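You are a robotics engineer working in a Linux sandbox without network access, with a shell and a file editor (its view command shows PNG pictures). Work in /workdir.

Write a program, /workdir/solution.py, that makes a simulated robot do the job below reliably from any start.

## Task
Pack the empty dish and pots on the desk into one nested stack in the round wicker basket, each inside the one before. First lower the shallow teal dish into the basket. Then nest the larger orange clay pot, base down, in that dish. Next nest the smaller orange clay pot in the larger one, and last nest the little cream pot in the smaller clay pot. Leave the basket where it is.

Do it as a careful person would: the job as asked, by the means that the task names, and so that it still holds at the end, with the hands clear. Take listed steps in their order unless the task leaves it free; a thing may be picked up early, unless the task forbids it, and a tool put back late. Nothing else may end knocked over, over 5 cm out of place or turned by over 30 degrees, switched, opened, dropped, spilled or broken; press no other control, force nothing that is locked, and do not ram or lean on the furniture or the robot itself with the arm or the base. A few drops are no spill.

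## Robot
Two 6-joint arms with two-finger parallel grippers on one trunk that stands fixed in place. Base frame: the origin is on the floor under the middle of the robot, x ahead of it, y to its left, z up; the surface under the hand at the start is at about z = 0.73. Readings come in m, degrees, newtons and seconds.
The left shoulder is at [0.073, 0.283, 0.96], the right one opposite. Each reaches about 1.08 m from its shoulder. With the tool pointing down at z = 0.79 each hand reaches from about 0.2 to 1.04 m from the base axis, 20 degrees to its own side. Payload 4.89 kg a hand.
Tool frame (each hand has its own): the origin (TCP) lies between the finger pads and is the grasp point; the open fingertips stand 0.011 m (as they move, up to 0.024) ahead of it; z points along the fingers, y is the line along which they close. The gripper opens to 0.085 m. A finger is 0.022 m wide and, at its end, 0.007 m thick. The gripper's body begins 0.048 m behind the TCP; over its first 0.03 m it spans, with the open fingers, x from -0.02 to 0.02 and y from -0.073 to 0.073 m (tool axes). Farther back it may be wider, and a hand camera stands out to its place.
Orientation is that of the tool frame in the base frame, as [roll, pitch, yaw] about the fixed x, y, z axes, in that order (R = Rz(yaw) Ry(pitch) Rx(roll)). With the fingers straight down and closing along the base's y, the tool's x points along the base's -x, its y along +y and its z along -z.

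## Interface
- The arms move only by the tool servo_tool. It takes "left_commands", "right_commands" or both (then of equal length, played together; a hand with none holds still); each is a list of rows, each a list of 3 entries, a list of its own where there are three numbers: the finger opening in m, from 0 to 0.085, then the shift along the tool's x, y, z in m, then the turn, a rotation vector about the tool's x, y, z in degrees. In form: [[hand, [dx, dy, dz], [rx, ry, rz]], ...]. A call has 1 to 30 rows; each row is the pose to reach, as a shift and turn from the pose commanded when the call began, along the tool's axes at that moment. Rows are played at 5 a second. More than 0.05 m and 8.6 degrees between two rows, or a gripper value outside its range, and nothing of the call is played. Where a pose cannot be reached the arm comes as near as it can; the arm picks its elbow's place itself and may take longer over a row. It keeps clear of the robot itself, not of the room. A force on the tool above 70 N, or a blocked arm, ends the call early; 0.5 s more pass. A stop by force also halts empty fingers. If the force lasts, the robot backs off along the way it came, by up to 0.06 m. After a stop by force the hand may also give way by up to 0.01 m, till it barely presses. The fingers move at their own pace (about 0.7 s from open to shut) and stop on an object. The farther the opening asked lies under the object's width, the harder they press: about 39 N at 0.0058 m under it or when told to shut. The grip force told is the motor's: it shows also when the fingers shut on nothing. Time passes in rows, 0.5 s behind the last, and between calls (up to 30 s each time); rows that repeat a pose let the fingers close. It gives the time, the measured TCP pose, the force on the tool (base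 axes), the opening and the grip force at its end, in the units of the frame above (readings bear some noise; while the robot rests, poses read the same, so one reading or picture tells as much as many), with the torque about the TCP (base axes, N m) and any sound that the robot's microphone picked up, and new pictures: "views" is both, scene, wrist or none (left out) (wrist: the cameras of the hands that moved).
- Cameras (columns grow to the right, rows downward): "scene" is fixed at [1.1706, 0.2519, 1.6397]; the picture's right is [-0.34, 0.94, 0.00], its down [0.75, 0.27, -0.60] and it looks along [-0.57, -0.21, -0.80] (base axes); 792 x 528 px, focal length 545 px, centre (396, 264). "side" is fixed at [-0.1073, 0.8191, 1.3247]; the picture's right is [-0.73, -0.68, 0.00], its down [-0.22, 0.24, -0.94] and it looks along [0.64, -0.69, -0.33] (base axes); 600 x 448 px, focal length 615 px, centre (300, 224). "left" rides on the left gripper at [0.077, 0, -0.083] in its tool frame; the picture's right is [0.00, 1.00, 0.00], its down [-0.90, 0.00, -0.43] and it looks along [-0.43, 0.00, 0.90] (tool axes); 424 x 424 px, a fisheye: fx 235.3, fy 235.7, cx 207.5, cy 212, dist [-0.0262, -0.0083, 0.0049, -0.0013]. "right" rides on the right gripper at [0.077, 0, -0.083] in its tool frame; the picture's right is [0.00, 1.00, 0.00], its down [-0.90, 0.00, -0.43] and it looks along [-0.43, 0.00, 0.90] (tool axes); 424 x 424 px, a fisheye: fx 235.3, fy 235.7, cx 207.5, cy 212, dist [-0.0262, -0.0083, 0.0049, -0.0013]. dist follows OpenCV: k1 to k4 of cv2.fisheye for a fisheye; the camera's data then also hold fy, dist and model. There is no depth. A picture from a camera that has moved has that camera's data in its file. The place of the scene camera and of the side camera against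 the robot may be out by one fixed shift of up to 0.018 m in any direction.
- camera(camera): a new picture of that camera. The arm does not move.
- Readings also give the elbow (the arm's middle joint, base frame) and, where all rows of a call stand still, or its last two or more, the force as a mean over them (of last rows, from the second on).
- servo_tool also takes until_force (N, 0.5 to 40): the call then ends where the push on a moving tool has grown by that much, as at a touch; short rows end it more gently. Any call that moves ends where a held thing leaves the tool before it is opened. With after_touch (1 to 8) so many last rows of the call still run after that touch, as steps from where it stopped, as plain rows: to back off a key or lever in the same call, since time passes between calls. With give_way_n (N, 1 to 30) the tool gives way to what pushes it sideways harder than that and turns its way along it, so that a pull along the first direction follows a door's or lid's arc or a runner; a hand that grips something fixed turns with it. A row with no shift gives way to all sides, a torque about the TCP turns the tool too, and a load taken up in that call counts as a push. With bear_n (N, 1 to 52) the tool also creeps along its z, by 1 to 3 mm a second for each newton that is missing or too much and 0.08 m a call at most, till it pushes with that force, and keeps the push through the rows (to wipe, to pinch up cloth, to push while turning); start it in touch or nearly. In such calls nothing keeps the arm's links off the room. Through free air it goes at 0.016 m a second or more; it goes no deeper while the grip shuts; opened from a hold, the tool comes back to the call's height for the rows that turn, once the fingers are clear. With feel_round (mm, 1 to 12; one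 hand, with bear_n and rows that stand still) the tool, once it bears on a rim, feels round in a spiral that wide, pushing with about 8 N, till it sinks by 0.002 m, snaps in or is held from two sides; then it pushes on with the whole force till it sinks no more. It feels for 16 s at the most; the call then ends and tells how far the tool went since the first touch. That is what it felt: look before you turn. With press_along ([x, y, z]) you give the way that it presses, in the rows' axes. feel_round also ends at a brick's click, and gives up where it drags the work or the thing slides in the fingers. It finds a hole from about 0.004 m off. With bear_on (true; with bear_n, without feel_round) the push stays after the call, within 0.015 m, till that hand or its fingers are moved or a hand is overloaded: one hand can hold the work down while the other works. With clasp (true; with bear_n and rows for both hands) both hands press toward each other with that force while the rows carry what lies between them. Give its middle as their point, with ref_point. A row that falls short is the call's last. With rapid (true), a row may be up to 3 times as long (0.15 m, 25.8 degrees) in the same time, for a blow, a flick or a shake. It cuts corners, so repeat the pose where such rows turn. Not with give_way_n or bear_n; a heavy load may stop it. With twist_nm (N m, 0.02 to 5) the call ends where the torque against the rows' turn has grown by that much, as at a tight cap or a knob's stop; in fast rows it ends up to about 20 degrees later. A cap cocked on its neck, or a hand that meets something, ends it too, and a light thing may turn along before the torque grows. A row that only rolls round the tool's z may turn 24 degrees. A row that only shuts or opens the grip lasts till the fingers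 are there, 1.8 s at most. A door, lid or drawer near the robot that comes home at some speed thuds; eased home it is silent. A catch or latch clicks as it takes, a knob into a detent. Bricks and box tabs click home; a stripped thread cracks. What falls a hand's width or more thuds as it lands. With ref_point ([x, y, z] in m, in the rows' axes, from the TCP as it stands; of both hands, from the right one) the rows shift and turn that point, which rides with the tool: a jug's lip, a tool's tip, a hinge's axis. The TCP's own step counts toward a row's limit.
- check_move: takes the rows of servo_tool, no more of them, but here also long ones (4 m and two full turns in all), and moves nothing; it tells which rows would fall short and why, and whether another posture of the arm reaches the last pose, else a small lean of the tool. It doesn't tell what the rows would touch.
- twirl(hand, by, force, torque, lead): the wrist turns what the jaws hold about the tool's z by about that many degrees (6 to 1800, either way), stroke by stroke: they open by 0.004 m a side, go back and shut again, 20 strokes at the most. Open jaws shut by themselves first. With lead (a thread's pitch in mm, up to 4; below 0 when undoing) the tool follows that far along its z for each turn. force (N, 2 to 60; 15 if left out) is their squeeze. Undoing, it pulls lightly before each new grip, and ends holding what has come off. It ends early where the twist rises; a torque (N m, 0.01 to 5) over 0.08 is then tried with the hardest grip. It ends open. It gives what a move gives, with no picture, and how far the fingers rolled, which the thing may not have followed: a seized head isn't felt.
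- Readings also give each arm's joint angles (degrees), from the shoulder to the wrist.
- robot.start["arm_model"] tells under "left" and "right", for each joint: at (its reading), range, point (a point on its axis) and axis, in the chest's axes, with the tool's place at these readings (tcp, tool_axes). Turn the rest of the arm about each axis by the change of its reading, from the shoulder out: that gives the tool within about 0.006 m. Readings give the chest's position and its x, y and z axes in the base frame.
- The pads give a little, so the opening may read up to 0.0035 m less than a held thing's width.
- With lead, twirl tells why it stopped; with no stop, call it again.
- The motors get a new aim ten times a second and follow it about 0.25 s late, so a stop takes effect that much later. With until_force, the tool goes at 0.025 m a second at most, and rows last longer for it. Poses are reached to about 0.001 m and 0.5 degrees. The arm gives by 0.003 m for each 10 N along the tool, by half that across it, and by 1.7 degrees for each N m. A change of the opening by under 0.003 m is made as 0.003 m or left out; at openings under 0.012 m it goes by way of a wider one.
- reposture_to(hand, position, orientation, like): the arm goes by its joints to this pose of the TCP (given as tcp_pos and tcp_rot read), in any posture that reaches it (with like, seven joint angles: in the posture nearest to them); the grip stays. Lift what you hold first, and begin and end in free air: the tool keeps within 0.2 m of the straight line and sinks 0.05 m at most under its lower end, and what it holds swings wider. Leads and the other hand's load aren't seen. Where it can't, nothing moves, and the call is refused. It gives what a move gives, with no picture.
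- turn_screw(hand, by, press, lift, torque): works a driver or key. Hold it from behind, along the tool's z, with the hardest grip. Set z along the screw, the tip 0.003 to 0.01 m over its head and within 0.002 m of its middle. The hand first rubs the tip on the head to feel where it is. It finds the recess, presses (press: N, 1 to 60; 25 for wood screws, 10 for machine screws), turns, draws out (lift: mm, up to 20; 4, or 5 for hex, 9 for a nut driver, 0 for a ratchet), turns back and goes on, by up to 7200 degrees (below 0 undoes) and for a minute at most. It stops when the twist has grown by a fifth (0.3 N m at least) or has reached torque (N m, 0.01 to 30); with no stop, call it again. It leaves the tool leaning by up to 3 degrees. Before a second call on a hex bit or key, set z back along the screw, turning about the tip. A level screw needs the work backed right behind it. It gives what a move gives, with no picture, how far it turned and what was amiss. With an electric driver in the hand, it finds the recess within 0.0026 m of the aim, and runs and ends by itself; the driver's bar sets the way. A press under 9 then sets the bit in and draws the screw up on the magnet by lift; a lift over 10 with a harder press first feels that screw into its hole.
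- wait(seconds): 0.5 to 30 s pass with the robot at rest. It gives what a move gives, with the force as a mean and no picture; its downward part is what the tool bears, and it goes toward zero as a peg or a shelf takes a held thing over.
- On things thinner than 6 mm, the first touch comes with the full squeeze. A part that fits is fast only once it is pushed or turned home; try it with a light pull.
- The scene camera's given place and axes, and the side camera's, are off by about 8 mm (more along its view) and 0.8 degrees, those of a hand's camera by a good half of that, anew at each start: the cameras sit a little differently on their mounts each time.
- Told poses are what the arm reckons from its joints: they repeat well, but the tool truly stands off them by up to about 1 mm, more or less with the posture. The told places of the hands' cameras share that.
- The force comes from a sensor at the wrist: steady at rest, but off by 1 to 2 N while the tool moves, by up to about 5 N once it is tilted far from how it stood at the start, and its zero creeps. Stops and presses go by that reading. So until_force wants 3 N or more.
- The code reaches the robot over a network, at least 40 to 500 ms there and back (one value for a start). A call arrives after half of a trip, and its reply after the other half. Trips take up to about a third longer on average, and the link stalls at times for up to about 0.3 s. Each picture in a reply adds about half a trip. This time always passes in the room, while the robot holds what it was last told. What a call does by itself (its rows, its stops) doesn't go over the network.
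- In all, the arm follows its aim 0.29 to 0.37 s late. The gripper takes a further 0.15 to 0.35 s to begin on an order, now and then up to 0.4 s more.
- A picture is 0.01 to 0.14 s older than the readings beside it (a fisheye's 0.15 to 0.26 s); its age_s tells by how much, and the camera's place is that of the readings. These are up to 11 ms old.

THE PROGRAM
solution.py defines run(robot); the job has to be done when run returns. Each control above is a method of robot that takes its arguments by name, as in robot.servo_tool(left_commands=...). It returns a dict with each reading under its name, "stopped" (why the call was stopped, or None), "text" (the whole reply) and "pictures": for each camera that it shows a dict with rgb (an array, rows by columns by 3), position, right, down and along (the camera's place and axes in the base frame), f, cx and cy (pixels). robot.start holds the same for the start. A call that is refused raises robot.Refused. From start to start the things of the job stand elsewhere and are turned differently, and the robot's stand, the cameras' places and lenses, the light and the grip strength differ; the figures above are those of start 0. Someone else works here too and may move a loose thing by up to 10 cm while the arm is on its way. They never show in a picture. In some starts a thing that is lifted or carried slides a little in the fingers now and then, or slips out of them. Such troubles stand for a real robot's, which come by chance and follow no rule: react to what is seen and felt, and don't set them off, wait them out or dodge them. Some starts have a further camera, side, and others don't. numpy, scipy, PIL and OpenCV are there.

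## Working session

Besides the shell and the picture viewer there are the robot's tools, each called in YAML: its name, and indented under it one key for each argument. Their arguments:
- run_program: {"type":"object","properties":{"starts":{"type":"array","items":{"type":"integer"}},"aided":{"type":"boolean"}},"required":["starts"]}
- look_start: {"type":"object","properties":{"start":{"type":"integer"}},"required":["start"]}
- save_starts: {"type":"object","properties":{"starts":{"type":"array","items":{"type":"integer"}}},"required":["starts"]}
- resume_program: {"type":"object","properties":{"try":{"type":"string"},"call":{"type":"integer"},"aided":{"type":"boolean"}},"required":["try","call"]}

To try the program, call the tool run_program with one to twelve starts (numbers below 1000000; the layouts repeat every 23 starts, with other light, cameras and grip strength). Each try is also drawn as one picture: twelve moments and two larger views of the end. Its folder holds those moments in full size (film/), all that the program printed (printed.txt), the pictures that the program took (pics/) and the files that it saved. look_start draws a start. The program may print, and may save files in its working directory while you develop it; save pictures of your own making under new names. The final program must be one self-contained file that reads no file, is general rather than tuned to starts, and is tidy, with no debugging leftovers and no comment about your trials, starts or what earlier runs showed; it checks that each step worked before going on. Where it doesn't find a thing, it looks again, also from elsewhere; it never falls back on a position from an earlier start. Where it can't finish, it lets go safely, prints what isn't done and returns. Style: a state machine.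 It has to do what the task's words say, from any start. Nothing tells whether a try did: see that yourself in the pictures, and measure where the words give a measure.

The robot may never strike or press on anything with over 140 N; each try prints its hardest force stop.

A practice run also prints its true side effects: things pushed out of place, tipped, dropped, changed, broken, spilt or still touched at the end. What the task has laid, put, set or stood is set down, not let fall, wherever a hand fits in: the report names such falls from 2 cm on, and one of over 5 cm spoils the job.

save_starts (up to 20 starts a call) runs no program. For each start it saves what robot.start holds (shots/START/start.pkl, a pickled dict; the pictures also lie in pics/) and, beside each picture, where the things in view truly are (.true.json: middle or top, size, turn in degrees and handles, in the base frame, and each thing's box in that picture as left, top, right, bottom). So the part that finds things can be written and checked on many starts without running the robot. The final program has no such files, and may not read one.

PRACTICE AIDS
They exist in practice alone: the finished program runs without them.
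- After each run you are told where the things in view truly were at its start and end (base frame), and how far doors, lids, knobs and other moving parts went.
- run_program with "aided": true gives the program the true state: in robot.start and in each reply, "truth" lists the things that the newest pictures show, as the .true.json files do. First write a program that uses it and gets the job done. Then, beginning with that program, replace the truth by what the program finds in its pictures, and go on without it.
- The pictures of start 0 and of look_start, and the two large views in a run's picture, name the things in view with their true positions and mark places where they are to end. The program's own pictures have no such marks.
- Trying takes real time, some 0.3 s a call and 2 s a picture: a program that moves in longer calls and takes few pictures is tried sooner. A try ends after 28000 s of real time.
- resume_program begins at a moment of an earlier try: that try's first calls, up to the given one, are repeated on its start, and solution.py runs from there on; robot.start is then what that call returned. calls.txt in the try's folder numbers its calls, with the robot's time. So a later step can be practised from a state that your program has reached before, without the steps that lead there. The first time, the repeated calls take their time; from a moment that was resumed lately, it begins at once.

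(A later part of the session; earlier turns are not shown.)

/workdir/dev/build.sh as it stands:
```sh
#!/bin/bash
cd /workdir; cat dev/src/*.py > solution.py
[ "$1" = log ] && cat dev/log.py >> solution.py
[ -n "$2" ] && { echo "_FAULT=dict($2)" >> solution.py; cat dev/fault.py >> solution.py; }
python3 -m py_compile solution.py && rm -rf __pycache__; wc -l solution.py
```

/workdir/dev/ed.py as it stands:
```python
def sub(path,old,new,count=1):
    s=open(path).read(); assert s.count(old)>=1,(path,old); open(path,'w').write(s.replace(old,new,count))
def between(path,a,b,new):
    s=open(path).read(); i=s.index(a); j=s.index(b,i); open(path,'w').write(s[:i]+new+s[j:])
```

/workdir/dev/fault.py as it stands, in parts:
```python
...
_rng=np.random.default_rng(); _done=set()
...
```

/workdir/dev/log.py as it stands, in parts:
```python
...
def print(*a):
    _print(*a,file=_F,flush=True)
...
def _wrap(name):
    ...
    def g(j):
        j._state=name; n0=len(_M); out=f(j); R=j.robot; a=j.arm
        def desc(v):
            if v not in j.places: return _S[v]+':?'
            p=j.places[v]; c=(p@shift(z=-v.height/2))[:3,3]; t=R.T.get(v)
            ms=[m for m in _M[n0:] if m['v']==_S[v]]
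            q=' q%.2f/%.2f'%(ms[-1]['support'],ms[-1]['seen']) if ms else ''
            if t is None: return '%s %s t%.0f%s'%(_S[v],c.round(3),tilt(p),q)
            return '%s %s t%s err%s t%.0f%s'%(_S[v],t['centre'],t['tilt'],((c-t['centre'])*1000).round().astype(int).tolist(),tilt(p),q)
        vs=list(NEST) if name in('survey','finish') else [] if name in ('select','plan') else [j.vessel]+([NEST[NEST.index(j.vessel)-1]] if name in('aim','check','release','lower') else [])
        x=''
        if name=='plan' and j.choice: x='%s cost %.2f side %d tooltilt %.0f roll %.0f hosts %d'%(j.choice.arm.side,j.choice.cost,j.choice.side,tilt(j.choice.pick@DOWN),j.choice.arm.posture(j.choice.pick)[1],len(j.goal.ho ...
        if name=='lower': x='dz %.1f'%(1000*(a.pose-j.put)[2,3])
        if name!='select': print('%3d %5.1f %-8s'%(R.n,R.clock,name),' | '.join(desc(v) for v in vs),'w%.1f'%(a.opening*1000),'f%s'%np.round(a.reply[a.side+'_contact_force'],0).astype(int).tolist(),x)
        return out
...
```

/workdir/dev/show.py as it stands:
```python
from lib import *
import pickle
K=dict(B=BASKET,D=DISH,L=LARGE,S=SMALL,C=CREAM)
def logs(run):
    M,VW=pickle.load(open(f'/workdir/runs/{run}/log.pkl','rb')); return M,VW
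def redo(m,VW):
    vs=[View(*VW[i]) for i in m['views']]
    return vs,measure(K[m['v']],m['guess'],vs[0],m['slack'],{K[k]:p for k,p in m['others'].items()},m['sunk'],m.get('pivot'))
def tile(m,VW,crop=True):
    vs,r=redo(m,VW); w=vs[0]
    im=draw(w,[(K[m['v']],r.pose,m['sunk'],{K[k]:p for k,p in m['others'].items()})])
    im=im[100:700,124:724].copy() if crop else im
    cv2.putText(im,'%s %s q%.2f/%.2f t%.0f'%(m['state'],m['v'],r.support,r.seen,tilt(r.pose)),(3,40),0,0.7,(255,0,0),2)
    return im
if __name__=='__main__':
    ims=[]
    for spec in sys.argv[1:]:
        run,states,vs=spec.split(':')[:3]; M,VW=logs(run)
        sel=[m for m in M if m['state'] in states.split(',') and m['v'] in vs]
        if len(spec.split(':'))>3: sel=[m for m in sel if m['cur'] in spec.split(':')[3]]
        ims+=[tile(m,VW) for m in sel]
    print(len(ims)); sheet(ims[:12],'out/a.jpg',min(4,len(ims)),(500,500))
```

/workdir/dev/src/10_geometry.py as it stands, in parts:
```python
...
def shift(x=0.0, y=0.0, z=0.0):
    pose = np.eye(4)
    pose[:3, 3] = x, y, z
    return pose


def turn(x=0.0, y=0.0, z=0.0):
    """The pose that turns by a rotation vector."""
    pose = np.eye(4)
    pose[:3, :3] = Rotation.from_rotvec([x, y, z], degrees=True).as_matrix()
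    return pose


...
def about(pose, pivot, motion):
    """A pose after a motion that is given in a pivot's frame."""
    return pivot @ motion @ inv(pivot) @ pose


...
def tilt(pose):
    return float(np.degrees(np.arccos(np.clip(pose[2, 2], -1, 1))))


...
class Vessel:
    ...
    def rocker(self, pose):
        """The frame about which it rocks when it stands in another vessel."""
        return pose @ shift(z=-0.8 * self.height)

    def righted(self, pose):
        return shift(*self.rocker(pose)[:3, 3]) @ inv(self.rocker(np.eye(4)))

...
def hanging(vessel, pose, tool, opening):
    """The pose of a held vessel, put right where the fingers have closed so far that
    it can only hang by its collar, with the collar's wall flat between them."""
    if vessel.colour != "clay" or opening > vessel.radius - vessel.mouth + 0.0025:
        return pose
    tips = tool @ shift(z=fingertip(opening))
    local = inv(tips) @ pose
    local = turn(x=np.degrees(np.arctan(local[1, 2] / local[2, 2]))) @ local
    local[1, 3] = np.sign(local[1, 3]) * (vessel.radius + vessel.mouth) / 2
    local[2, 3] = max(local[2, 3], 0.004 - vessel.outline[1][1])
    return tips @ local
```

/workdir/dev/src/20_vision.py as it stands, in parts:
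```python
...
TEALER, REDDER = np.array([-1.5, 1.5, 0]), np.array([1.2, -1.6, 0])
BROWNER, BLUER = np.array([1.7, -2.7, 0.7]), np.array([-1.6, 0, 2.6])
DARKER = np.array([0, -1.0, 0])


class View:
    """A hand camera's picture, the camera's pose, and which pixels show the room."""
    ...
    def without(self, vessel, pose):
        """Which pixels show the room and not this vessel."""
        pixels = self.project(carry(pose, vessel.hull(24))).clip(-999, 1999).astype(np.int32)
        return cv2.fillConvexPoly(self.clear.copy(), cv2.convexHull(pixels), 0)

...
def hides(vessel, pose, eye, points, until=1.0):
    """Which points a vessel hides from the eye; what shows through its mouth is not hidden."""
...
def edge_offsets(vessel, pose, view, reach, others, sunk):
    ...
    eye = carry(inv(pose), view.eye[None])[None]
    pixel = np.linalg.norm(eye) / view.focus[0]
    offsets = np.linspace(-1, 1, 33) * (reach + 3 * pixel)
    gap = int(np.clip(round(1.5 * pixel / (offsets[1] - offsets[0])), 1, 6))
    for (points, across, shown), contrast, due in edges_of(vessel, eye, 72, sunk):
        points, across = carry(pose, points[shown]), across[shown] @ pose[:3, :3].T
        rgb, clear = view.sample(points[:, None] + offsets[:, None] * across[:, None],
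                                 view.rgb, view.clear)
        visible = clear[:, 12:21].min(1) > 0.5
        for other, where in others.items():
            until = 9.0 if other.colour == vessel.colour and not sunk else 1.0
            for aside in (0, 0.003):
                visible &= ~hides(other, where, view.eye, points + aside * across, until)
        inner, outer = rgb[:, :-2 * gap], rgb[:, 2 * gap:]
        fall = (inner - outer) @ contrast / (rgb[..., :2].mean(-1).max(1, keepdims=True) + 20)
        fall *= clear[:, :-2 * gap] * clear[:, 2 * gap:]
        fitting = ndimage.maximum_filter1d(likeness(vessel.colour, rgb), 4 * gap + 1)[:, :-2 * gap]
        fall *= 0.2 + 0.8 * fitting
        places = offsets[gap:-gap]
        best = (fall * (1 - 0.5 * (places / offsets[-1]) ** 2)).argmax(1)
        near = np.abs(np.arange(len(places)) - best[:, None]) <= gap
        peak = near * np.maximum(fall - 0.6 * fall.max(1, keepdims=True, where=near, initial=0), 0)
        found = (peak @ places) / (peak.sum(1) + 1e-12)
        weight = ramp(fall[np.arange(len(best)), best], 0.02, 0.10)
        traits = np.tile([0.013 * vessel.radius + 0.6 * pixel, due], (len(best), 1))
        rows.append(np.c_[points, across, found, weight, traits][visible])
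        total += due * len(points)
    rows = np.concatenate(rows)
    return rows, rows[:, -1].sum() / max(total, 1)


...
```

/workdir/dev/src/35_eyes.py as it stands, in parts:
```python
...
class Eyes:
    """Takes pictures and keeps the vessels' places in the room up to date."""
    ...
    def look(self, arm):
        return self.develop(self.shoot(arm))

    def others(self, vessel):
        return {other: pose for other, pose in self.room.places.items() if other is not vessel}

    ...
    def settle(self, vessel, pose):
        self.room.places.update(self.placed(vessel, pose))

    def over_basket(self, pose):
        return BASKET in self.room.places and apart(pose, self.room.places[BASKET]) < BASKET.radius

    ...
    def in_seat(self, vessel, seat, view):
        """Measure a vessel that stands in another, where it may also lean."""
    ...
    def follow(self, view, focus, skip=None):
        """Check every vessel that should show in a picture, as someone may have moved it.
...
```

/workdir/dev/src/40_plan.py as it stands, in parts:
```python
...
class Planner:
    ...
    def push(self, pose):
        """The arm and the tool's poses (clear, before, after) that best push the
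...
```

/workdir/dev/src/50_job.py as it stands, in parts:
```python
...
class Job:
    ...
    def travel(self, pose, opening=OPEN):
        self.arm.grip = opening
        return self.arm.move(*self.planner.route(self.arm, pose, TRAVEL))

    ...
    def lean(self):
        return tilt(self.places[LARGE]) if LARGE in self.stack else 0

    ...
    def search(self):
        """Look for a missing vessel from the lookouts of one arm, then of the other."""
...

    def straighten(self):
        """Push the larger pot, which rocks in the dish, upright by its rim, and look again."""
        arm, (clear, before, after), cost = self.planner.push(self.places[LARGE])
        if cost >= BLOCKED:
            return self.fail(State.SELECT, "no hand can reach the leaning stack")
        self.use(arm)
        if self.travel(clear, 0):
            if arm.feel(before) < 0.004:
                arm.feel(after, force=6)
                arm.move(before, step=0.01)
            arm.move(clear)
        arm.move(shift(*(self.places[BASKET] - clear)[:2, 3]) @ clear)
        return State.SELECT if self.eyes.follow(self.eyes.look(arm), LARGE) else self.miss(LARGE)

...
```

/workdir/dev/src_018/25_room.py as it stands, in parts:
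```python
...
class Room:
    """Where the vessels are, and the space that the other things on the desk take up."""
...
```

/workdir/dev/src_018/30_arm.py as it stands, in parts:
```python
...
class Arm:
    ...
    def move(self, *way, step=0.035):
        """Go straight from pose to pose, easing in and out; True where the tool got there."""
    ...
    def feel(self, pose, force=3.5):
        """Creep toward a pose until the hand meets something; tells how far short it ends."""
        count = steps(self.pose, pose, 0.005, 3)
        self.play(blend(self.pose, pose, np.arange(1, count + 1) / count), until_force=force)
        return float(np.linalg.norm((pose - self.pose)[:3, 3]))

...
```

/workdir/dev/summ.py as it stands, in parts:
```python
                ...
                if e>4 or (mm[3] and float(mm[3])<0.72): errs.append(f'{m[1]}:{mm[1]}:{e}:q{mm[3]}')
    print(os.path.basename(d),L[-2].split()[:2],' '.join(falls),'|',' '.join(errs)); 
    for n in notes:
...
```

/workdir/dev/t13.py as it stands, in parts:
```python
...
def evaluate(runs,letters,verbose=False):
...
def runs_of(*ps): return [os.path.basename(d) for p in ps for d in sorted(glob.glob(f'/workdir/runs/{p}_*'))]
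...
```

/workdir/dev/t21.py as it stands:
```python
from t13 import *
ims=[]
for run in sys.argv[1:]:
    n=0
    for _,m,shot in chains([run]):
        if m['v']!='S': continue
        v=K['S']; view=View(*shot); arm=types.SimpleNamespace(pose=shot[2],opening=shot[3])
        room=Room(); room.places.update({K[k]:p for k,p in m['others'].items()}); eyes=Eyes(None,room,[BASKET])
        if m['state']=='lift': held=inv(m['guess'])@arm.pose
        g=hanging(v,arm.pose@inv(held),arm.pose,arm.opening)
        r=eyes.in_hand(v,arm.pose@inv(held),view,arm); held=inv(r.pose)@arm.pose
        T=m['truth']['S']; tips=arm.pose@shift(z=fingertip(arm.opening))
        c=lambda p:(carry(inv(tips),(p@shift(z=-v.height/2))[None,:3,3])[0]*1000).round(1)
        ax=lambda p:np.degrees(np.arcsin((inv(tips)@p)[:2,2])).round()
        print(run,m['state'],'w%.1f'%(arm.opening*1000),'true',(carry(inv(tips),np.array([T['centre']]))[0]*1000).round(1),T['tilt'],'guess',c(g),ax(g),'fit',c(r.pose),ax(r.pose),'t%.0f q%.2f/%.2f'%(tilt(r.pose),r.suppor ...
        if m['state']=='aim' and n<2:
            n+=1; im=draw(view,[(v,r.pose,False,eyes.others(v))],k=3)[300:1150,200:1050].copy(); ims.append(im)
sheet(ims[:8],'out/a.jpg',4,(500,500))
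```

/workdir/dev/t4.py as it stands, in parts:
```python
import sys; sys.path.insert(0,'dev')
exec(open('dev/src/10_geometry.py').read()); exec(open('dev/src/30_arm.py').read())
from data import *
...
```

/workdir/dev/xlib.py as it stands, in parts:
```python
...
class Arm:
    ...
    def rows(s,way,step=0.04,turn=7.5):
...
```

View /workdir/dev/out/a.jpg

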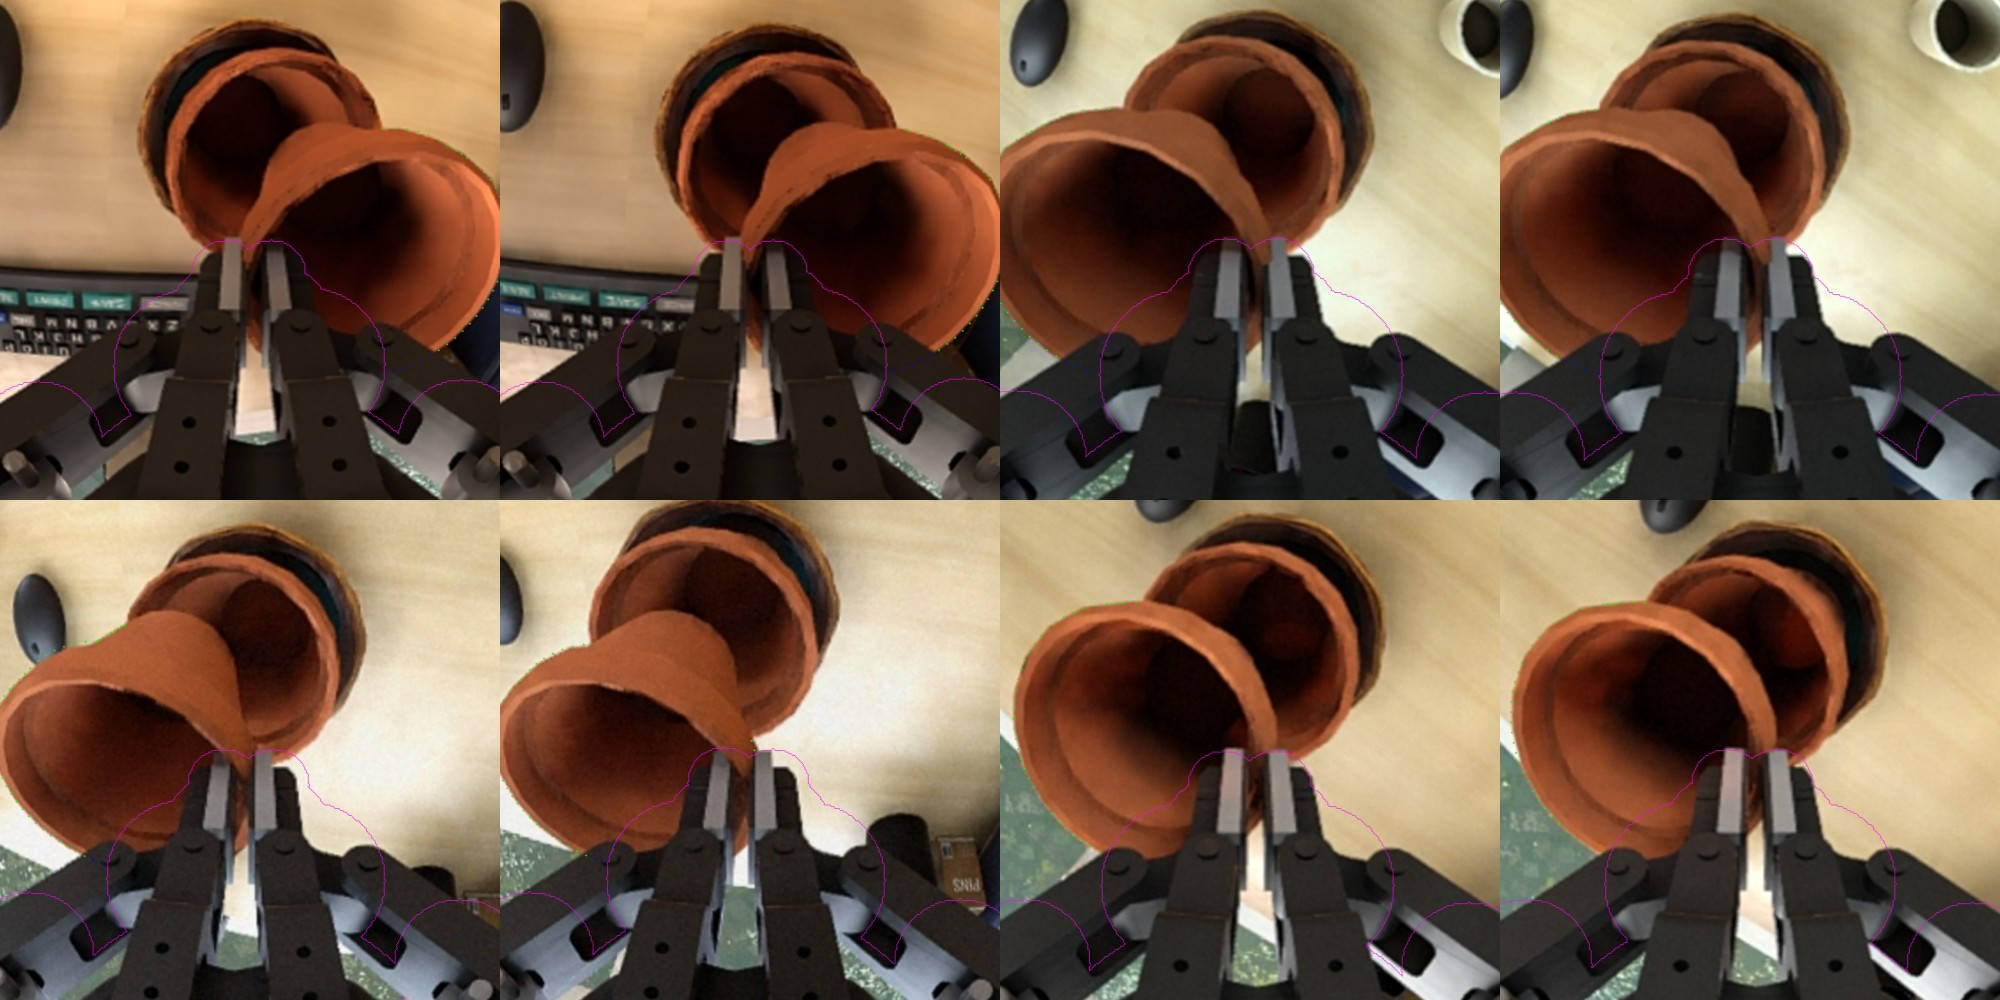

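```bash
cd /workdir/dev && python3 - <<'EOF'
from ed import *
G,V,A,E,P,J=('src/'+n for n in('10_geometry.py','20_vision.py','30_arm.py','35_eyes.py','40_plan.py','50_job.py'))
between(V,'''        visible = clear[:, 12:21]''','''        fall *= clear''','''        visible, alike = clear[:, 12:21].min(1) > 0.5, np.zeros(len(points), bool)
        for (other, where), aside in product(others.items(), (0, 0.003)):
            visible &= ~hides(other, where, view.eye, points + aside * across)
            if other.colour == vessel.colour and not sunk:  # only shade parts the two
                alike |= hides(other, where, view.eye, points + aside * across, 9.0)
        step = rgb[:, :-2 * gap] - rgb[:, 2 * gap:]
        fall = np.where(alike[:, None], step @ -DARKER, step @ contrast)
        fall /= rgb[..., :2].mean(-1).max(1, keepdims=True) + 20
''')
sub(V,'''        traits = np.tile([0.013 * vessel.radius + 0.6 * pixel, due], (len(best), 1))
        rows.append(np.c_[points, across, found, weight, traits][visible])''','''        tolerance = np.full(len(best), 0.013 * vessel.radius + 0.6 * pixel)
        rows.append(np.c_[points, across, found, weight, tolerance, due & ~alike][visible])''')
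sub(G,'''    local = turn(x=np.degrees(np.arctan(local[1, 2] / local[2, 2]))) @ local
    local[1, 3] = np.sign(local[1, 3]) * (vessel.radius + vessel.mouth) / 2
''','''    side = np.sign(local[1, 3])
    local = turn(x=np.degrees(np.arctan(local[1, 2] / local[2, 2])) + 4 * side) @ local
    local[1, 3] = side * (vessel.mouth - 0.001)
''')
EOF
python3 t21.py 018_start101 018_start102 018_start107 018_start103 015_start7| cut -c1-200; python3 t13.py SL 013 014 015 018
```

```text
018_start101 lift w8.1 true [-0.5 30.5 28.4] 2 guess [ 0.  32.4 29.1] [-0. 15.] fit [-1.5 32.2 29. ] [-1. 15.] t1 q0.96/0.74
018_start101 aim w4.3 true [-2.2 39.5 28.2] 11 guess [-1.5 40.1 30.4] [-1.  4.] fit [-2.9 40.9 28.3] [1. 3.] t12 q0.87/0.37
018_start101 aim w4.3 true [-1.8 38.6 28.6] 6 guess [-2.9 40.1 30.4] [1. 4.] fit [-3.1 40.6 28.4] [1. 3.] t7 q0.86/0.35
018_start102 lift w8.0 true [  1.4 -31.2  29.1] 1 guess [  0.  -32.4  29.1] [ -0. -15.] fit [ -0.3 -31.1  29.8] [  0. -17.] t2 q0.98/0.73
018_start102 aim w4.3 true [  0.8 -40.   27.9] 13 guess [ -0.3 -40.1  30.4] [ 0. -4.] fit [ -1.  -40.   28.9] [ 0. -4.] t12 q0.92/0.37
018_start102 aim w4.3 true [  0.7 -39.1  27.7] 7 guess [ -1.  -40.1  30.4] [ 0. -4.] fit [ -0.7 -39.8  28.9] [ 0. -4.] t6 q0.92/0.36
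018_start107 lift w11.6 true [ -0.8 -30.   29.3] 3 guess [  0.  -32.4  29.1] [ -0. -15.] fit [ -2.2 -32.1  30.5] [ -1. -15.] t1 q0.97/0.74
018_start107 aim w4.8 true [  1.3 -38.4  31.7] 13 guess [ -2.2 -40.1  30.4] [-1. -4.] fit [ -0.8 -40.8  32.2] [-6. -3.] t14 q0.93/0.40
018_start107 aim w4.8 true [  0.8 -38.7  31.6] 4 guess [ -0.8 -40.2  32.8] [-6. -4.] fit [ -1.2 -41.   32.6] [-7. -3.] t6 q0.92/0.33
018_start103 lift w11.2 true [  1.5 -30.7  31.4] 3 guess [  0.  -32.4  29.1] [ -0. -15.] fit [  0.5 -29.8  31.4] [  1. -18.] t3 q1.00/0.74
018_start103 aim w5.0 true [ -1.4 -35.6  41.7] 13 guess [  0.5 -40.1  30.4] [ 1. -4.] fit [ -2.1 -33.9  40.9] [  8. -12.] t12 q1.00/0.38
018_start103 aim w4.7 true [ -1.7 -35.8  41.4] 13 guess [ -2.1 -40.2  36. ] [ 8. -4.] fit [ -2.5 -35.3  41.5] [ 8. -9.] t13 q0.97/0.43
018_start103 aim w4.7 true [ -1.8 -35.7  41.4] 12 guess [ -2.5 -40.2  38.2] [ 8. -4.] fit [ -2.  -35.3  42.3] [ 8. -9.] t12 q0.97/0.42
018_start103 aim w5.0 true [ -1.3 -35.1  42.2] 11 guess [ -2.  -40.2  39. ] [ 8. -4.] fit [ -2.1 -34.6  43.2] [  8. -10.] t11 q1.00/0.41
018_start103 aim w5.0 true [ -0.7 -34.5  42.4] 11 guess [ -2.1 -40.2  39.5] [ 8. -4.] fit [ -2.  -34.2  43.3] [  8. -10.] t12 q1.00/0.41
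018_start103 aim w5.0 true [ -1.  -33.9  42.9] 10 guess [ -2.  -40.2  39.5] [ 8. -4.] fit [ -1.8 -34.2  43.6] [  8. -10.] t10 q0.97/0.42
018_start103 aim w5.0 true [ -1.7 -34.3  42.1] 10 guess [ -1.8 -40.2  39.8] [ 8. -4.] fit [ -2.3 -34.   43.6] [  8. -10.] t10 q1.00/0.41
018_start103 aim w4.7 true [ -0.2 -35.6  41.8] 11 guess [ -2.3 -40.2  39.7] [ 8. -4.] fit [ -1.7 -35.2  42.9] [ 8. -9.] t11 q0.97/0.43
018_start103 aim w4.7 true [ -0.6 -36.5  41.1] 11 guess [ -1.7 -40.2  39.7] [ 8. -4.] fit [ -1.8 -35.9  42.1] [ 8. -8.] t11 q0.97/0.43
015_start7 lift w4.4 true [  0.4 -39.7  34.4] 14 guess [  0.  -40.1  30.4] [-0. -4.] fit [  0.7 -39.2  32.9] [-6. -5.] t12 q0.98/0.74
015_start7 aim w4.4 true [  0.4 -39.9  34.1] 2 guess [  0.7 -40.2  32.3] [-6. -4.] fit [  1.3 -39.7  33.2] [-7. -4.] t2 q0.97/0.34
L 74 err med 1.9 max 3.3 zbias 0.2 q 0.93/0.83 tilt 2.7 seen 0.72
S 86 err med 2.1 max 3.9 zbias -0.0 q 0.96/0.80 tilt 2.3 seen 0.31
```

```bash
cd /workdir/dev && cat > t22.py <<'EOF'
from t13 import *
G['hanging']=lambda v,p,t,o:p
evaluate(runs_of('015','018'),'SL')
EOF
python3 t22.py | tail -12
cat > t23.py <<'EOF'
# stack lean, chained as in a run
from t13 import *
res=[]
for run in runs_of(*sys.argv[1:]):
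    M,VW=logs(run); done=set(); room=Room(); prev=None
    for m in M:
        if m['v']!='L' or m['cur'] not in 'SC' or m['state'] not in('aim','check','straighten') or m['views'][0] in done: continue
        done.add(m['views'][0])
        if prev is None:
            room.places.update({K[k]:p for k,p in m['others'].items()}); room.places[LARGE]=m['guess']; prev=1
        cur=K[m['cur']]; stack=list(NEST[:NEST.index(cur)]); eyes=Eyes(None,room,stack)
        if cur is CREAM and not eyes.over_basket(room.places[SMALL]) or cur is CREAM and prev==1: room.places[SMALL]=room.places[LARGE]@shift(z=-0.008); prev=2
        view=View(*VW[m['views'][0]])
        if m['state']=='aim': room.places[cur]=m['others'][m['cur']]; view.clear=view.without(cur,room.places[cur])
        else: room.places[cur]=room.places[stack[-1]]@shift(z=cur.seat)
        r=eyes.in_seat(LARGE,room.places[LARGE],view)
        if r.good: eyes.settle(LARGE,r.pose)
        T=m['truth']; e=((r.pose@shift(z=-LARGE.height/2))[:3,3]-T['L']['centre'])*1000; eb=(room.places[BASKET][:2,3]-T['B']['centre'][:2])*1000
        res.append((np.linalg.norm(e),tilt(r.pose)-T['L']['tilt'],r.support))
        if np.linalg.norm(e)>4.5 or abs(res[-1][1])>3 or r.support<0.85 or T['L']['tilt']>7: print(run,m['state'],m['cur'],e.round(),'B',eb.round(),'t%.0f/%s q%.2f/%.2f'%(tilt(r.pose),T['L']['tilt'],r.support,r.seen))
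a=np.array(res); print(len(a),'err med %.1f max %.1f tilt rms %.1f max %.1f q min %.2f'%(np.median(a[:,0]),a[:,0].max(),a[:,1].std(),np.abs(a[:,1]).max(),a[:,2].min()))
EOF
python3 t23.py 013 014 015 017 018
```

```text
018_start101 aim S [ 1. -3.  4.] q0.87/0.36 t7/11
018_start102 aim S [-1.  5.  3.] q0.90/0.36 t7/13
018_start103 aim S [-5.  7.  6.] q0.95/0.35 t6/13
018_start107 aim S [0. 4. 5.] q0.93/0.38 t10/13
018_start107 aim S [-0.  2.  4.] q0.92/0.32 t0/4
L 33 err med 2.1 max 4.5 zbias 0.0 q 0.93/0.83 tilt 3.9 seen 0.74
S 43 err med 2.2 max 10.8 zbias 0.5 q 0.96/0.86 tilt 6.6 seen 0.31
013_start3 aim C [-2.  3.  1.] B [-3.  2.] t7/3 q0.96/0.68
014_start11 check S [ 5. -1. -1.] B [ 3. -2.] t4/4 q1.00/1.00
017_start17 check S [1. 0. 1.] B [-1. -1.] t16/17 q1.00/0.78
017_start17 aim C [0. 1. 1.] B [-0. -1.] t16/17 q1.00/0.80
017_start17 check C [0. 1. 1.] B [-0.  0.] t16/17 q0.96/1.00
017_start2 check S [ 1. -1. -1.] B [ 0. -2.] t14/16 q0.99/0.77
017_start2 aim C [ 0.  1. -1.] B [-0. -0.] t15/16 q0.98/0.82
017_start2 check C [-0.  0.  0.] B [-2.  0.] t17/17 q0.94/1.00
017_start9 aim S [ 5. -1. -4.] B [-2.  1.] t6/1 q0.92/0.69
017_start9 check S [ 7. -2. -4.] B [-1. -1.] t8/8 q1.00/1.00
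017_start9 aim C [ 7. -2. -4.] B [-2. -0.] t8/8 q1.00/0.79
017_start9 check C [ 4. -1. -3.] B [-3.  0.] t14/17 q1.00/1.00
017_start9 check C [ 4. -1. -3.] B [-3.  0.] t14/17 q1.00/1.00
018_start103 aim S [ 0.  1. -1.] B [-2. -1.] t9/10 q0.99/0.66
018_start103 aim S [-1.  1. -1.] B [-1. -1.] t13/14 q1.00/0.68
018_start103 aim S [-0.  1. -2.] B [-2. -1.] t15/16 q1.00/0.68
018_start103 aim S [-0.  1. -2.] B [-2. -1.] t15/16 q0.99/0.70
018_start103 aim S [ 0.  1. -2.] B [-1. -1.] t15/16 q1.00/0.70
018_start103 aim S [-0.  1. -2.] B [-2. -1.] t15/17 q1.00/0.69
018_start105 check S [ 1.  1. -1.] B [-1. -1.] t16/17 q0.98/0.75
018_start105 aim C [ 0.  0. -1.] B [-1. -1.] t16/17 q0.99/0.74
018_start105 aim C [-0.  0. -1.] B [-2. -1.] t16/17 q0.98/0.74
018_start105 aim C [-0.  0. -1.] B [-2. -1.] t16/17 q0.98/0.74
018_start105 aim C [-0.  0. -1.] B [-2. -1.] t16/17 q0.99/0.74
018_start105 aim C [-0.  0. -1.] B [-2. -1.] t16/17 q0.98/0.74
018_start105 check C [-1.  1. -0.] B [-2. -2.] t15/16 q0.99/0.97
018_start105 check C [-1.  0. -0.] B [-2. -3.] t16/16 q0.99/0.97
018_start108 aim C [-2. -1. -1.] B [ 1. -1.] t10/3 q0.92/0.76
018_start108 aim C [-3. -1. -1.] B [ 1. -1.] t12/3 q0.90/0.71
018_start108 check C [ 1.  1. -0.] B [ 1. -1.] t13/12 q1.00/1.00
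018_start109 check S [ 3. -1. -2.] B [ 0. -3.] t17/16 q1.00/0.79
018_start109 aim C [ 3. -1. -2.] B [ 1. -3.] t17/16 q1.00/0.80
018_start109 check C [ 2. -2. -1.] B [ 1. -3.] t17/17 q1.00/1.00
018_start109 check C [ 2. -2. -1.] B [ 1. -3.] t17/17 q0.99/1.00
173 err med 1.7 max 7.9 tilt rms 1.3 max 9.0 q min 0.90
```

```bash
cd /workdir/dev && python3 - <<'EOF'
from ed import *
G,V,A,E,P,J=('src/'+n for n in('10_geometry.py','20_vision.py','30_arm.py','35_eyes.py','40_plan.py','50_job.py'))
between(V,'''        visible, alike = clear[:, 12:21]''','''        fall /= rgb''','''        visible, (backed, alike) = clear[:, 12:21].min(1) > 0.5, np.zeros((2, len(points)), bool)
        for (other, where), aside in product(others.items(), (0, 0.003)):
            visible &= ~hides(other, where, view.eye, points + aside * across)
            if contrast is REDDER and other.colour in ("clay", "wicker"):
                behind = hides(other, where, view.eye, points + aside * across, 9.0)
                backed |= behind
                alike |= behind & (other.colour == "clay")
        step = rgb[:, :-2 * gap] - rgb[:, 2 * gap:]
        fall = np.where(backed[:, None], step @ WARMER, step @ contrast)
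''')
sub(V,'''DARKER = np.array([0, -1.0, 0])''','''DARKER = np.array([0, -1.0, 0])
WARMER = np.array([1.2, -1.0, 0])  # clay in front of the dark inside of a pot or of the basket''')
EOF
python3 t23.py 013 014 015 017 018 | grep -vE "t1[3-7]/1[4-7]"; python3 t13.py DLSC 013 014 015 018; python3 t14.py BDLSC 015 018 | tail -40
```

```text
014_start11 aim S [ 5. -0. -1.] B [ 4. -2.] t1/1 q0.94/0.71
014_start11 check S [ 5. -1. -1.] B [ 3. -3.] t4/4 q1.00/1.00
017_start9 aim S [ 5. -1. -4.] B [-2.  1.] t7/1 q0.93/0.70
017_start9 check S [ 7. -2. -4.] B [-1. -1.] t7/8 q1.00/1.00
017_start9 aim C [ 7. -2. -4.] B [-2. -0.] t8/8 q0.99/0.79
018_start103 aim S [ 0.  0. -1.] B [-2. -1.] t9/10 q1.00/0.67
018_start108 check C [ 1.  1. -0.] B [ 2. -1.] t13/12 q1.00/1.00
173 err med 1.7 max 8.1 tilt rms 0.9 max 5.5 q min 0.93
013_start0 lift C [-2.  5.  7.] q1.00/0.62 t4/0
013_start3 lift C [-10.  10.  13.] q0.84/0.65 t10/1
013_start6 lift C [ 1. -0.  1.] q0.79/0.78 t1/0
018_start104 aim C [1. 3. 1.] q0.80/0.61 t5/6
018_start107 lift C [ 2. -2.  1.] q0.77/0.65 t1/0
018_start108 lift C [1. 1. 1.] q0.79/0.64 t2/0
D 77 err med 2.0 max 4.0 zbias -0.9 q 0.99/0.82 tilt 2.7 seen 0.60
L 74 err med 1.9 max 3.3 zbias 0.2 q 0.93/0.83 tilt 2.7 seen 0.72
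S 86 err med 2.1 max 3.9 zbias -0.0 q 0.97/0.86 tilt 2.3 seen 0.31
C 76 err med 2.2 max 19.1 zbias 1.5 q 0.94/0.77 tilt 9.4 seen 0.61
018_start105 approach C L side [ 2. 10.  0.] q0.58/0.73 t6/17
018_start105 approach C L side [-1. 11.  0.] q0.58/0.93 t2/17
018_start105 approach C L side [ 2. 10.  0.] q0.53/0.73 t5/17
018_start107 approach L B side [-0. -4. -1.] q0.45/0.53 t0/0
018_start107 lower L L lower [ 6. -2.  0.] q0.77/0.76 t5/0
018_start108 lower L L lower [ 8. -2.  2.] q0.72/0.77 t6/1
018_start108 aim C L aim [-5. -3. -1.] q1.00/0.71 t6/3
018_start108 check C L check [-7. -2.  1.] q0.84/1.00 t1/12
018_start109 approach D C side [ 2. -4.  0.] q0.57/1.00 t0/0
018_start109 approach L C side [1. 1. 0.] q0.57/1.00 t0/0
018_start109 lower L L lower [ 6.  6. -6.] q0.77/0.78 t5/1
018_start109 check L L check [ 5.  1. -3.] q1.00/0.92 t4/1
018_start109 check S L check [ 6.  2. -1.] q0.55/0.91 t9/16
018_start109 aim C L aim [ -4. -10.  -1.] q0.73/0.79 t1/16
018_start109 check C L check [ -3. -10.   0.] q0.82/1.00 t4/17
018_start109 approach C L side [ -5. -11.  -0.] q0.54/0.87 t3/17
018_start109 approach C L side [ -3. -10.   0.] q0.67/1.00 t4/17
018_start109 approach C L side [ -5. -11.  -0.] q0.53/0.87 t3/17
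018_start110 lower L L lower [ 6.  2. -4.] q0.82/0.77 t6/6
018_start111 lower L L lower [6. 1. 2.] q0.77/0.72 t5/0
('B', 'aim') 35 err med 1.7 max 2.8 q 0.98/0.91 seen 0.47
('B', 'check') 32 err med 1.9 max 3.8 q 0.98/0.78 seen 0.49
('B', 'side') 25 err med 1.8 max 6.2 q 0.89/0.45 seen 0.51
('C', 'approach') 60 err med 2.2 max 4.1 q 0.98/0.67 seen 0.82
('C', 'check') 17 err med 3.4 max 5.5 q 1.00/0.94 seen 1.00
('C', 'side') 115 err med 2.0 max 5.0 q 0.96/0.47 seen 0.50
('D', 'approach') 34 err med 1.7 max 3.6 q 1.00/1.00 seen 0.79
('D', 'check') 16 err med 2.9 max 4.4 q 1.00/1.00 seen 0.92
('D', 'lower') 12 err med 2.3 max 3.7 q 0.97/0.82 seen 0.47
('D', 'refine') 17 err med 2.9 max 4.1 q 0.99/0.94 seen 0.44
('L', 'aim') 42 err med 2.4 max 11.9 q 0.98/0.73 seen 0.57
('L', 'approach') 33 err med 1.8 max 3.6 q 0.97/0.87 seen 0.86
('L', 'check') 46 err med 2.5 max 10.2 q 0.97/0.50 seen 0.71
('L', 'lower') 12 err med 7.0 max 14.1 q 0.82/0.72 seen 0.72
('L', 'side') 39 err med 9.6 max 12.0 q 0.77/0.47 seen 0.50
('S', 'approach') 33 err med 2.3 max 3.4 q 1.00/1.00 seen 0.87
('S', 'check') 14 err med 2.1 max 5.9 q 1.00/1.00 seen 0.92
('S', 'refine') 19 err med 2.2 max 5.4 q 0.93/0.74 seen 0.62
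('S', 'search') 1 err med 2.1 max 2.1 q 1.00/1.00 seen 1.00
('S', 'side') 48 err med 2.6 max 5.5 q 1.00/0.96 seen 0.50
```

```bash
cd /workdir && cat >> dev/fault.py <<'EOF'
_select=Job.select
def _fselect(j):
    k=_S[j.stack[-1]]
    if k in _FAULT.get('lean','') and ('l',k) not in _done and not j.missing:
        _done.add(('l',k)); ang=_rng.uniform(0,6.283); way=np.array([np.cos(ang),np.sin(ang),0]); p=j.places[LARGE]
        fake=about(LARGE.righted(p),LARGE.rocker(LARGE.righted(p)),turn(*0.5*np.cross(UP,way)))
        arm,(clear,before,after),cost=j.planner.push(fake); j.use(arm); j.travel(clear,0); arm.feel(before); arm.feel(shift(*-0.023*way)@after,force=6); arm.move(clear)
        arm.move(shift(*(j.places[BASKET]-clear)[:2,3])@clear); ok=j.eyes.follow(j.eyes.look(arm),LARGE)
        print('FAULT lean',k,round(np.degrees(ang)),ok,'est',round(j.lean()),'true',j.robot.T[LARGE]['tilt'],'cost',round(cost,1))
    return _select(j)
Job.select=_fselect
EOF
python3 - <<'EOF'
import sys; sys.path.insert(0,'dev')
from ed import *
sub('dev/log.py',"else [] if name in ('select','plan') else","else [] if name in ('select','plan') else [LARGE,BASKET] if name=='straighten' else")
sub('dev/summ.py',"    print(os.path.basename(d),L[-2]","    fin=[l for l in L if ' finish ' in l]; falls.append('end '+'/'.join(re.findall(r'\\] t([\\d.]+) err',fin[-1])) if fin else 'nofinish')\n    falls+=['STR->'+re.search(r'\\] t([\\d.]+) err',l)[1] for l in L if ' straighten ' in l]\n    print(os.path.basename(d),L[-2]")
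EOF
dev/build.sh log "lean='LSC'"
```

```text
1462 solution.py
```

run_program:
  starts: [103,105,108,109]
  aided: true

```text
start 103: the program ran to its end; ended at 403 s after 170 calls; force stops 0; side effects: none; picture: runs/021_start103/film.png
truly, at the start (base frame, m): sorting dish middle [0.812, 0.121, 0.748], turned -135.0 degrees; wicker pot middle [0.881, -0.082, 0.766], turned -66.0 degrees; clay flower pot middle [0.649, -0.049, 0.781], turned -82.0 degrees; clay flower pot middle [0.798, 0.333, 0.771], turned 18.0 degrees; brush pot middle [0.671, 0.121, 0.765], turned -32.0 degrees; pencil case middle [0.66, -0.39, 0.759]; printer scan key middle [0.907, 0.338, 0.922], slid to -0.0 (shut 0.0, open 0.002)
truly, at the end (base frame, m): sorting dish middle [0.87, -0.09, 0.753], turned -117.0 degrees; wicker pot middle [0.871, -0.09, 0.765], turned -69.0 degrees; clay flower pot middle [0.874, -0.094, 0.8], turned -99.0 degrees; clay flower pot middle [0.873, -0.093, 0.797], turned -53.0 degrees; brush pot middle [0.874, -0.093, 0.798], turned -47.0 degrees; pencil case middle [0.66, -0.39, 0.759]
truly, parts that move: printer scan key slides from 0 (shut) to 2 (open) mm: -0 at the start, -0 to -0 on the way, -0 at the end; printer copy key slides from 0 (shut) to 2 (open) mm: -0 at the start, -0 to -0 on the way, -0 at the end; printer power key slides from 0 (shut) to 2 (open) mm: -0 at the start, -0 to -0 on the way, -0 at the end; ink hatch turns from 0 (shut) to 95 (open) degrees: -0 at the start, -0 to -0 on the way, -0 at the end; printer output flap turns from 0 (shut) to 90 (open) degrees: 0 at the start, 0 to 0 on the way, 0 at the end; keyboard space key slides from 0 (shut) to 2 (open) mm: -0 at the start,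 -0 to -0 on the way, -0 at the end; keyboard save key slides from 0 (shut) to 2 (open) mm: -0 at the start, -0 to -0 on the way, -0 at the end; keyboard z key slides from 0 (shut) to 2 (open) mm: -0 at the start, -0 to -0 on the way, -0 at the end

start 105: the program ran to its end; ended at 372 s after 150 calls; force stops 0; side effects: none; picture: runs/021_start105/film.png
truly, at the start (base frame, m): sorting dish middle [0.882, 0.162, 0.748], turned -149.0 degrees; wicker pot middle [0.869, -0.02, 0.766], turned 12.0 degrees; clay flower pot middle [0.64, -0.117, 0.781], turned 6.0 degrees; clay flower pot middle [0.755, 0.343, 0.771], turned -45.0 degrees; brush pot middle [0.69, 0.153, 0.765], turned -85.0 degrees; pencil case middle [0.66, -0.39, 0.759]; computer mouse middle [0.829, -0.224, 0.747], turned -86.0 degrees
truly, at the end (base frame, m): sorting dish middle [0.871, -0.035, 0.753], turned 163.0 degrees; wicker pot middle [0.871, -0.035, 0.765], turned 11.0 degrees; clay flower pot middle [0.872, -0.032, 0.801], turned -6.0 degrees; clay flower pot middle [0.871, -0.029, 0.808], turned -85.0 degrees; brush pot middle [0.872, -0.029, 0.809], turned -94.0 degrees; pencil case middle [0.66, -0.39, 0.759]
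truly, parts that move: printer scan key slides from 0 (shut) to 2 (open) mm: -0 at the start, -0 to -0 on the way, -0 at the end; printer copy key slides from 0 (shut) to 2 (open) mm: -0 at the start, -0 to -0 on the way, -0 at the end; printer power key slides from 0 (shut) to 2 (open) mm: -0 at the start, -0 to -0 on the way, -0 at the end; ink hatch turns from 0 (shut) to 95 (open) degrees: -0 at the start, -0 to -0 on the way, -0 at the end; printer output flap turns from 0 (shut) to 90 (open) degrees: 0 at the start, 0 to 0 on the way, 0 at the end; keyboard space key slides from 0 (shut) to 2 (open) mm: -0 at the start, -0 to -0 on the way, -0 at the end; keyboard save key slides from 0 (shut) to 2 (open) mm: -0 at the start, -0 to -0 on the way, -0 at the end; keyboard z key slides from 0 (shut) to 2 (open) mm: -0 at the start, -0 to -0 on the way, -0 at the end

start 108: the program ran to its end; ended at 491 s after 184 calls; force stops 0; side effects: brush pot tipped; flower pot tipped; brush pot was dropped, not set down; flower pot was dropped, not set down; picture: runs/021_start108/film.png
truly, at the start (base frame, m): sorting dish middle [0.723, 0.174, 0.748], turned -166.0 degrees; wicker pot middle [0.75, 0.0, 0.766], turned -90.0 degrees; clay flower pot middle [0.593, -0.021, 0.781], turned 16.0 degrees; clay flower pot middle [0.623, 0.34, 0.771], turned -18.0 degrees; brush pot middle [0.729, -0.118, 0.765], turned 140.0 degrees; printer power key middle [0.857, 0.41, 0.922], slid to -0.0 (shut 0.0, open 0.002); printer copy key middle [0.857, 0.374, 0.922], slid to -0.0 (shut 0.0, open 0.002); printer scan key middle [0.857, 0.338, 0.922], slid to -0.0 (shut 0.0, open 0.002); printer output flap middle [0.836, 0.535, 0.814], turned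 to 0.0 degrees (shut 0.0, open 90.0); ink hatch middle [0.946, 0.365, 0.936], turned to -0.0 degrees (shut 0.0, open 95.0); water bill middle [0.992, 0.604, 0.936], its own corners [[0.887, 0.456, 0.936], [1.097, 0.455, 0.936], [1.097, 0.752, 0.936], [0.887, 0.752, 0.936]], 100% lying open; pencil case middle [0.61, -0.39, 0.759]; scanner lid middle [0.992, 0.604, 0.929], turned to -0.0 degrees (shut 0.0, open 80.0)
truly, at the end (base frame, m): sorting dish middle [0.754, 0.009, 0.753], turned 158.0 degrees; wicker pot middle [0.753, 0.009, 0.766], turned -89.0 degrees; clay flower pot middle [0.751, 0.006, 0.8], turned 19.0 degrees; clay flower pot middle [0.421, -0.532, 0.722], turned -122.0 degrees; brush pot middle [0.422, -0.512, 0.736], turned 33.0 degrees; pencil case middle [0.61, -0.39, 0.759]; jotter middle [0.68, -0.605, 0.749], turned -89.0 degrees
truly, parts that move: printer power key slides from 0 (shut) to 2 (open) mm: -0 at the start, -0 to -0 on the way, -0 at the end; printer copy key slides from 0 (shut) to 2 (open) mm: -0 at the start, -0 to -0 on the way, -0 at the end; printer scan key slides from 0 (shut) to 2 (open) mm: -0 at the start, -0 to -0 on the way, -0 at the end; printer output flap turns from 0 (shut) to 90 (open) degrees: 0 at the start, 0 to 0 on the way, 0 at the end; ink hatch turns from 0 (shut) to 95 (open) degrees: -0 at the start, -0 to -0 on the way, -0 at the end; scanner lid turns from 0 (shut) to 80 (open) degrees: -0 at the start, -0 to -0 on the way, -0 at the end; keyboard space key slides from 0 (shut) to 2 (open) mm: -0 at the start, -0 to -0 on the way, -0 at the end; keyboard z key slides from 0 (shut) to 2 (open) mm: -0 at the start, -0 to -0 on the way, -0 at the end

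start 109: the program ran to its end; ended at 455 s after 166 calls; force stops 0; side effects: none; picture: runs/021_start109/film.png
truly, at the start (base frame, m): sorting dish middle [0.762, 0.332, 0.748], turned -164.0 degrees; wicker pot middle [0.905, -0.043, 0.766], turned 46.0 degrees; clay flower pot middle [0.716, -0.201, 0.781], turned 160.0 degrees; clay flower pot middle [0.69, 0.2, 0.771], turned -90.0 degrees; brush pot middle [0.793, 0.128, 0.765], turned 132.0 degrees; pencil case middle [0.71, -0.39, 0.759]; computer mouse middle [0.879, -0.224, 0.747], turned -86.0 degrees
truly, at the end (base frame, m): sorting dish middle [0.913, -0.051, 0.753], turned -163.0 degrees; wicker pot middle [0.914, -0.05, 0.765], turned 45.0 degrees; clay flower pot middle [0.913, -0.049, 0.801], turned 142.0 degrees; clay flower pot middle [0.913, -0.049, 0.797], turned -128.0 degrees; brush pot middle [0.912, -0.048, 0.798], turned 119.0 degrees; pencil case middle [0.71, -0.39, 0.759]
truly, parts that move: printer scan key slides from 0 (shut) to 2 (open) mm: -0 at the start, -0 to -0 on the way, -0 at the end; printer copy key slides from 0 (shut) to 2 (open) mm: -0 at the start, -0 to -0 on the way, -0 at the end; printer power key slides from 0 (shut) to 2 (open) mm: -0 at the start, -0 to -0 on the way, -0 at the end; ink hatch turns from 0 (shut) to 95 (open) degrees: -0 at the start, -0 to -0 on the way, -0 at the end; printer output flap turns from 0 (shut) to 90 (open) degrees: 0 at the start, 0 to 0 on the way, 0 at the end; keyboard mail key slides from 0 (shut) to 2 (open) mm: -0 at the start, -0 to -0 on the way, -0 at the end; keyboard print key slides from 0 (shut) to 2 (open) mm: -0 at the start, -0 to -0 on the way, -0 at the end; keyboard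 space key slides from 0 (shut) to 2 (open) mm: -0 at the start, -0 to -0 on the way, -0 at the end
```

```bash
cd /workdir && python3 dev/summ.py 021
```

```text
021_start103 ['170', '402.7'] D14/t0 L0/t3 S51/t16 C19/t16 end 0/0/10/10/10 STR->14 STR->13 STR->9 STR->16 STR->16 STR->16 STR->17 STR->16 STR->10 | aim:S:8:q0.95 check:L:2:q0.41
       FAULT lean L 227 True est 16 true 17 cost 0.0
       FAULT lean S 132 True est 16 true 16 cost 0.1
       FAULT lean C 91 True est 17 true 17 cost 0.7
021_start105 ['150', '371.8'] D15/t0 L0/t2 S32/t9 C18/t5 end 0/0/5/4/4 STR->16 STR->13 STR->11 STR->11 STR->5 | 
       teal dish: it has been moved
       FAULT lean L 236 True est 15 true 17 cost 0.0
       FAULT lean S 231 True est 16 true 17 cost 0.0
       FAULT lean C 100 True est 3 true 5 cost 0.4
021_start108 ['184', '491.2'] D14/t0 L0/t2 S43/t13 C-129/t7 end 0/0/9/20/40 STR->14 STR->10 STR->10 STR->14 STR->14 STR->9 | check:C:148:q0.16 check:S:132:qNone approach:C:81:q0.14
       FAULT lean L 41 True est 16 true 16 cost 0.0
       FAULT lean S 347 True est 16 true 16 cost 0.4
       cream pot: the cream pot is not seen where it should be
       cream pot: the cream pot is not seen where it should be
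       cream pot: the cream pot cannot be found
       Not nested: cream pot (the cream pot cannot be found).
021_start109 ['166', '454.5'] D14/t0 L0/t0 S25/t16 C15/t16 end 0/0/4/4/4 STR->16 STR->16 STR->16 STR->16 STR->16 STR->16 STR->16 STR->4 | lift:L:6:q0.95
       FAULT lean L 305 True est 15 true 15 cost 1.4
       FAULT lean S 287 True est 17 true 16 cost 0.5
       FAULT lean C 208 True est 16 true 16 cost 0.0
```

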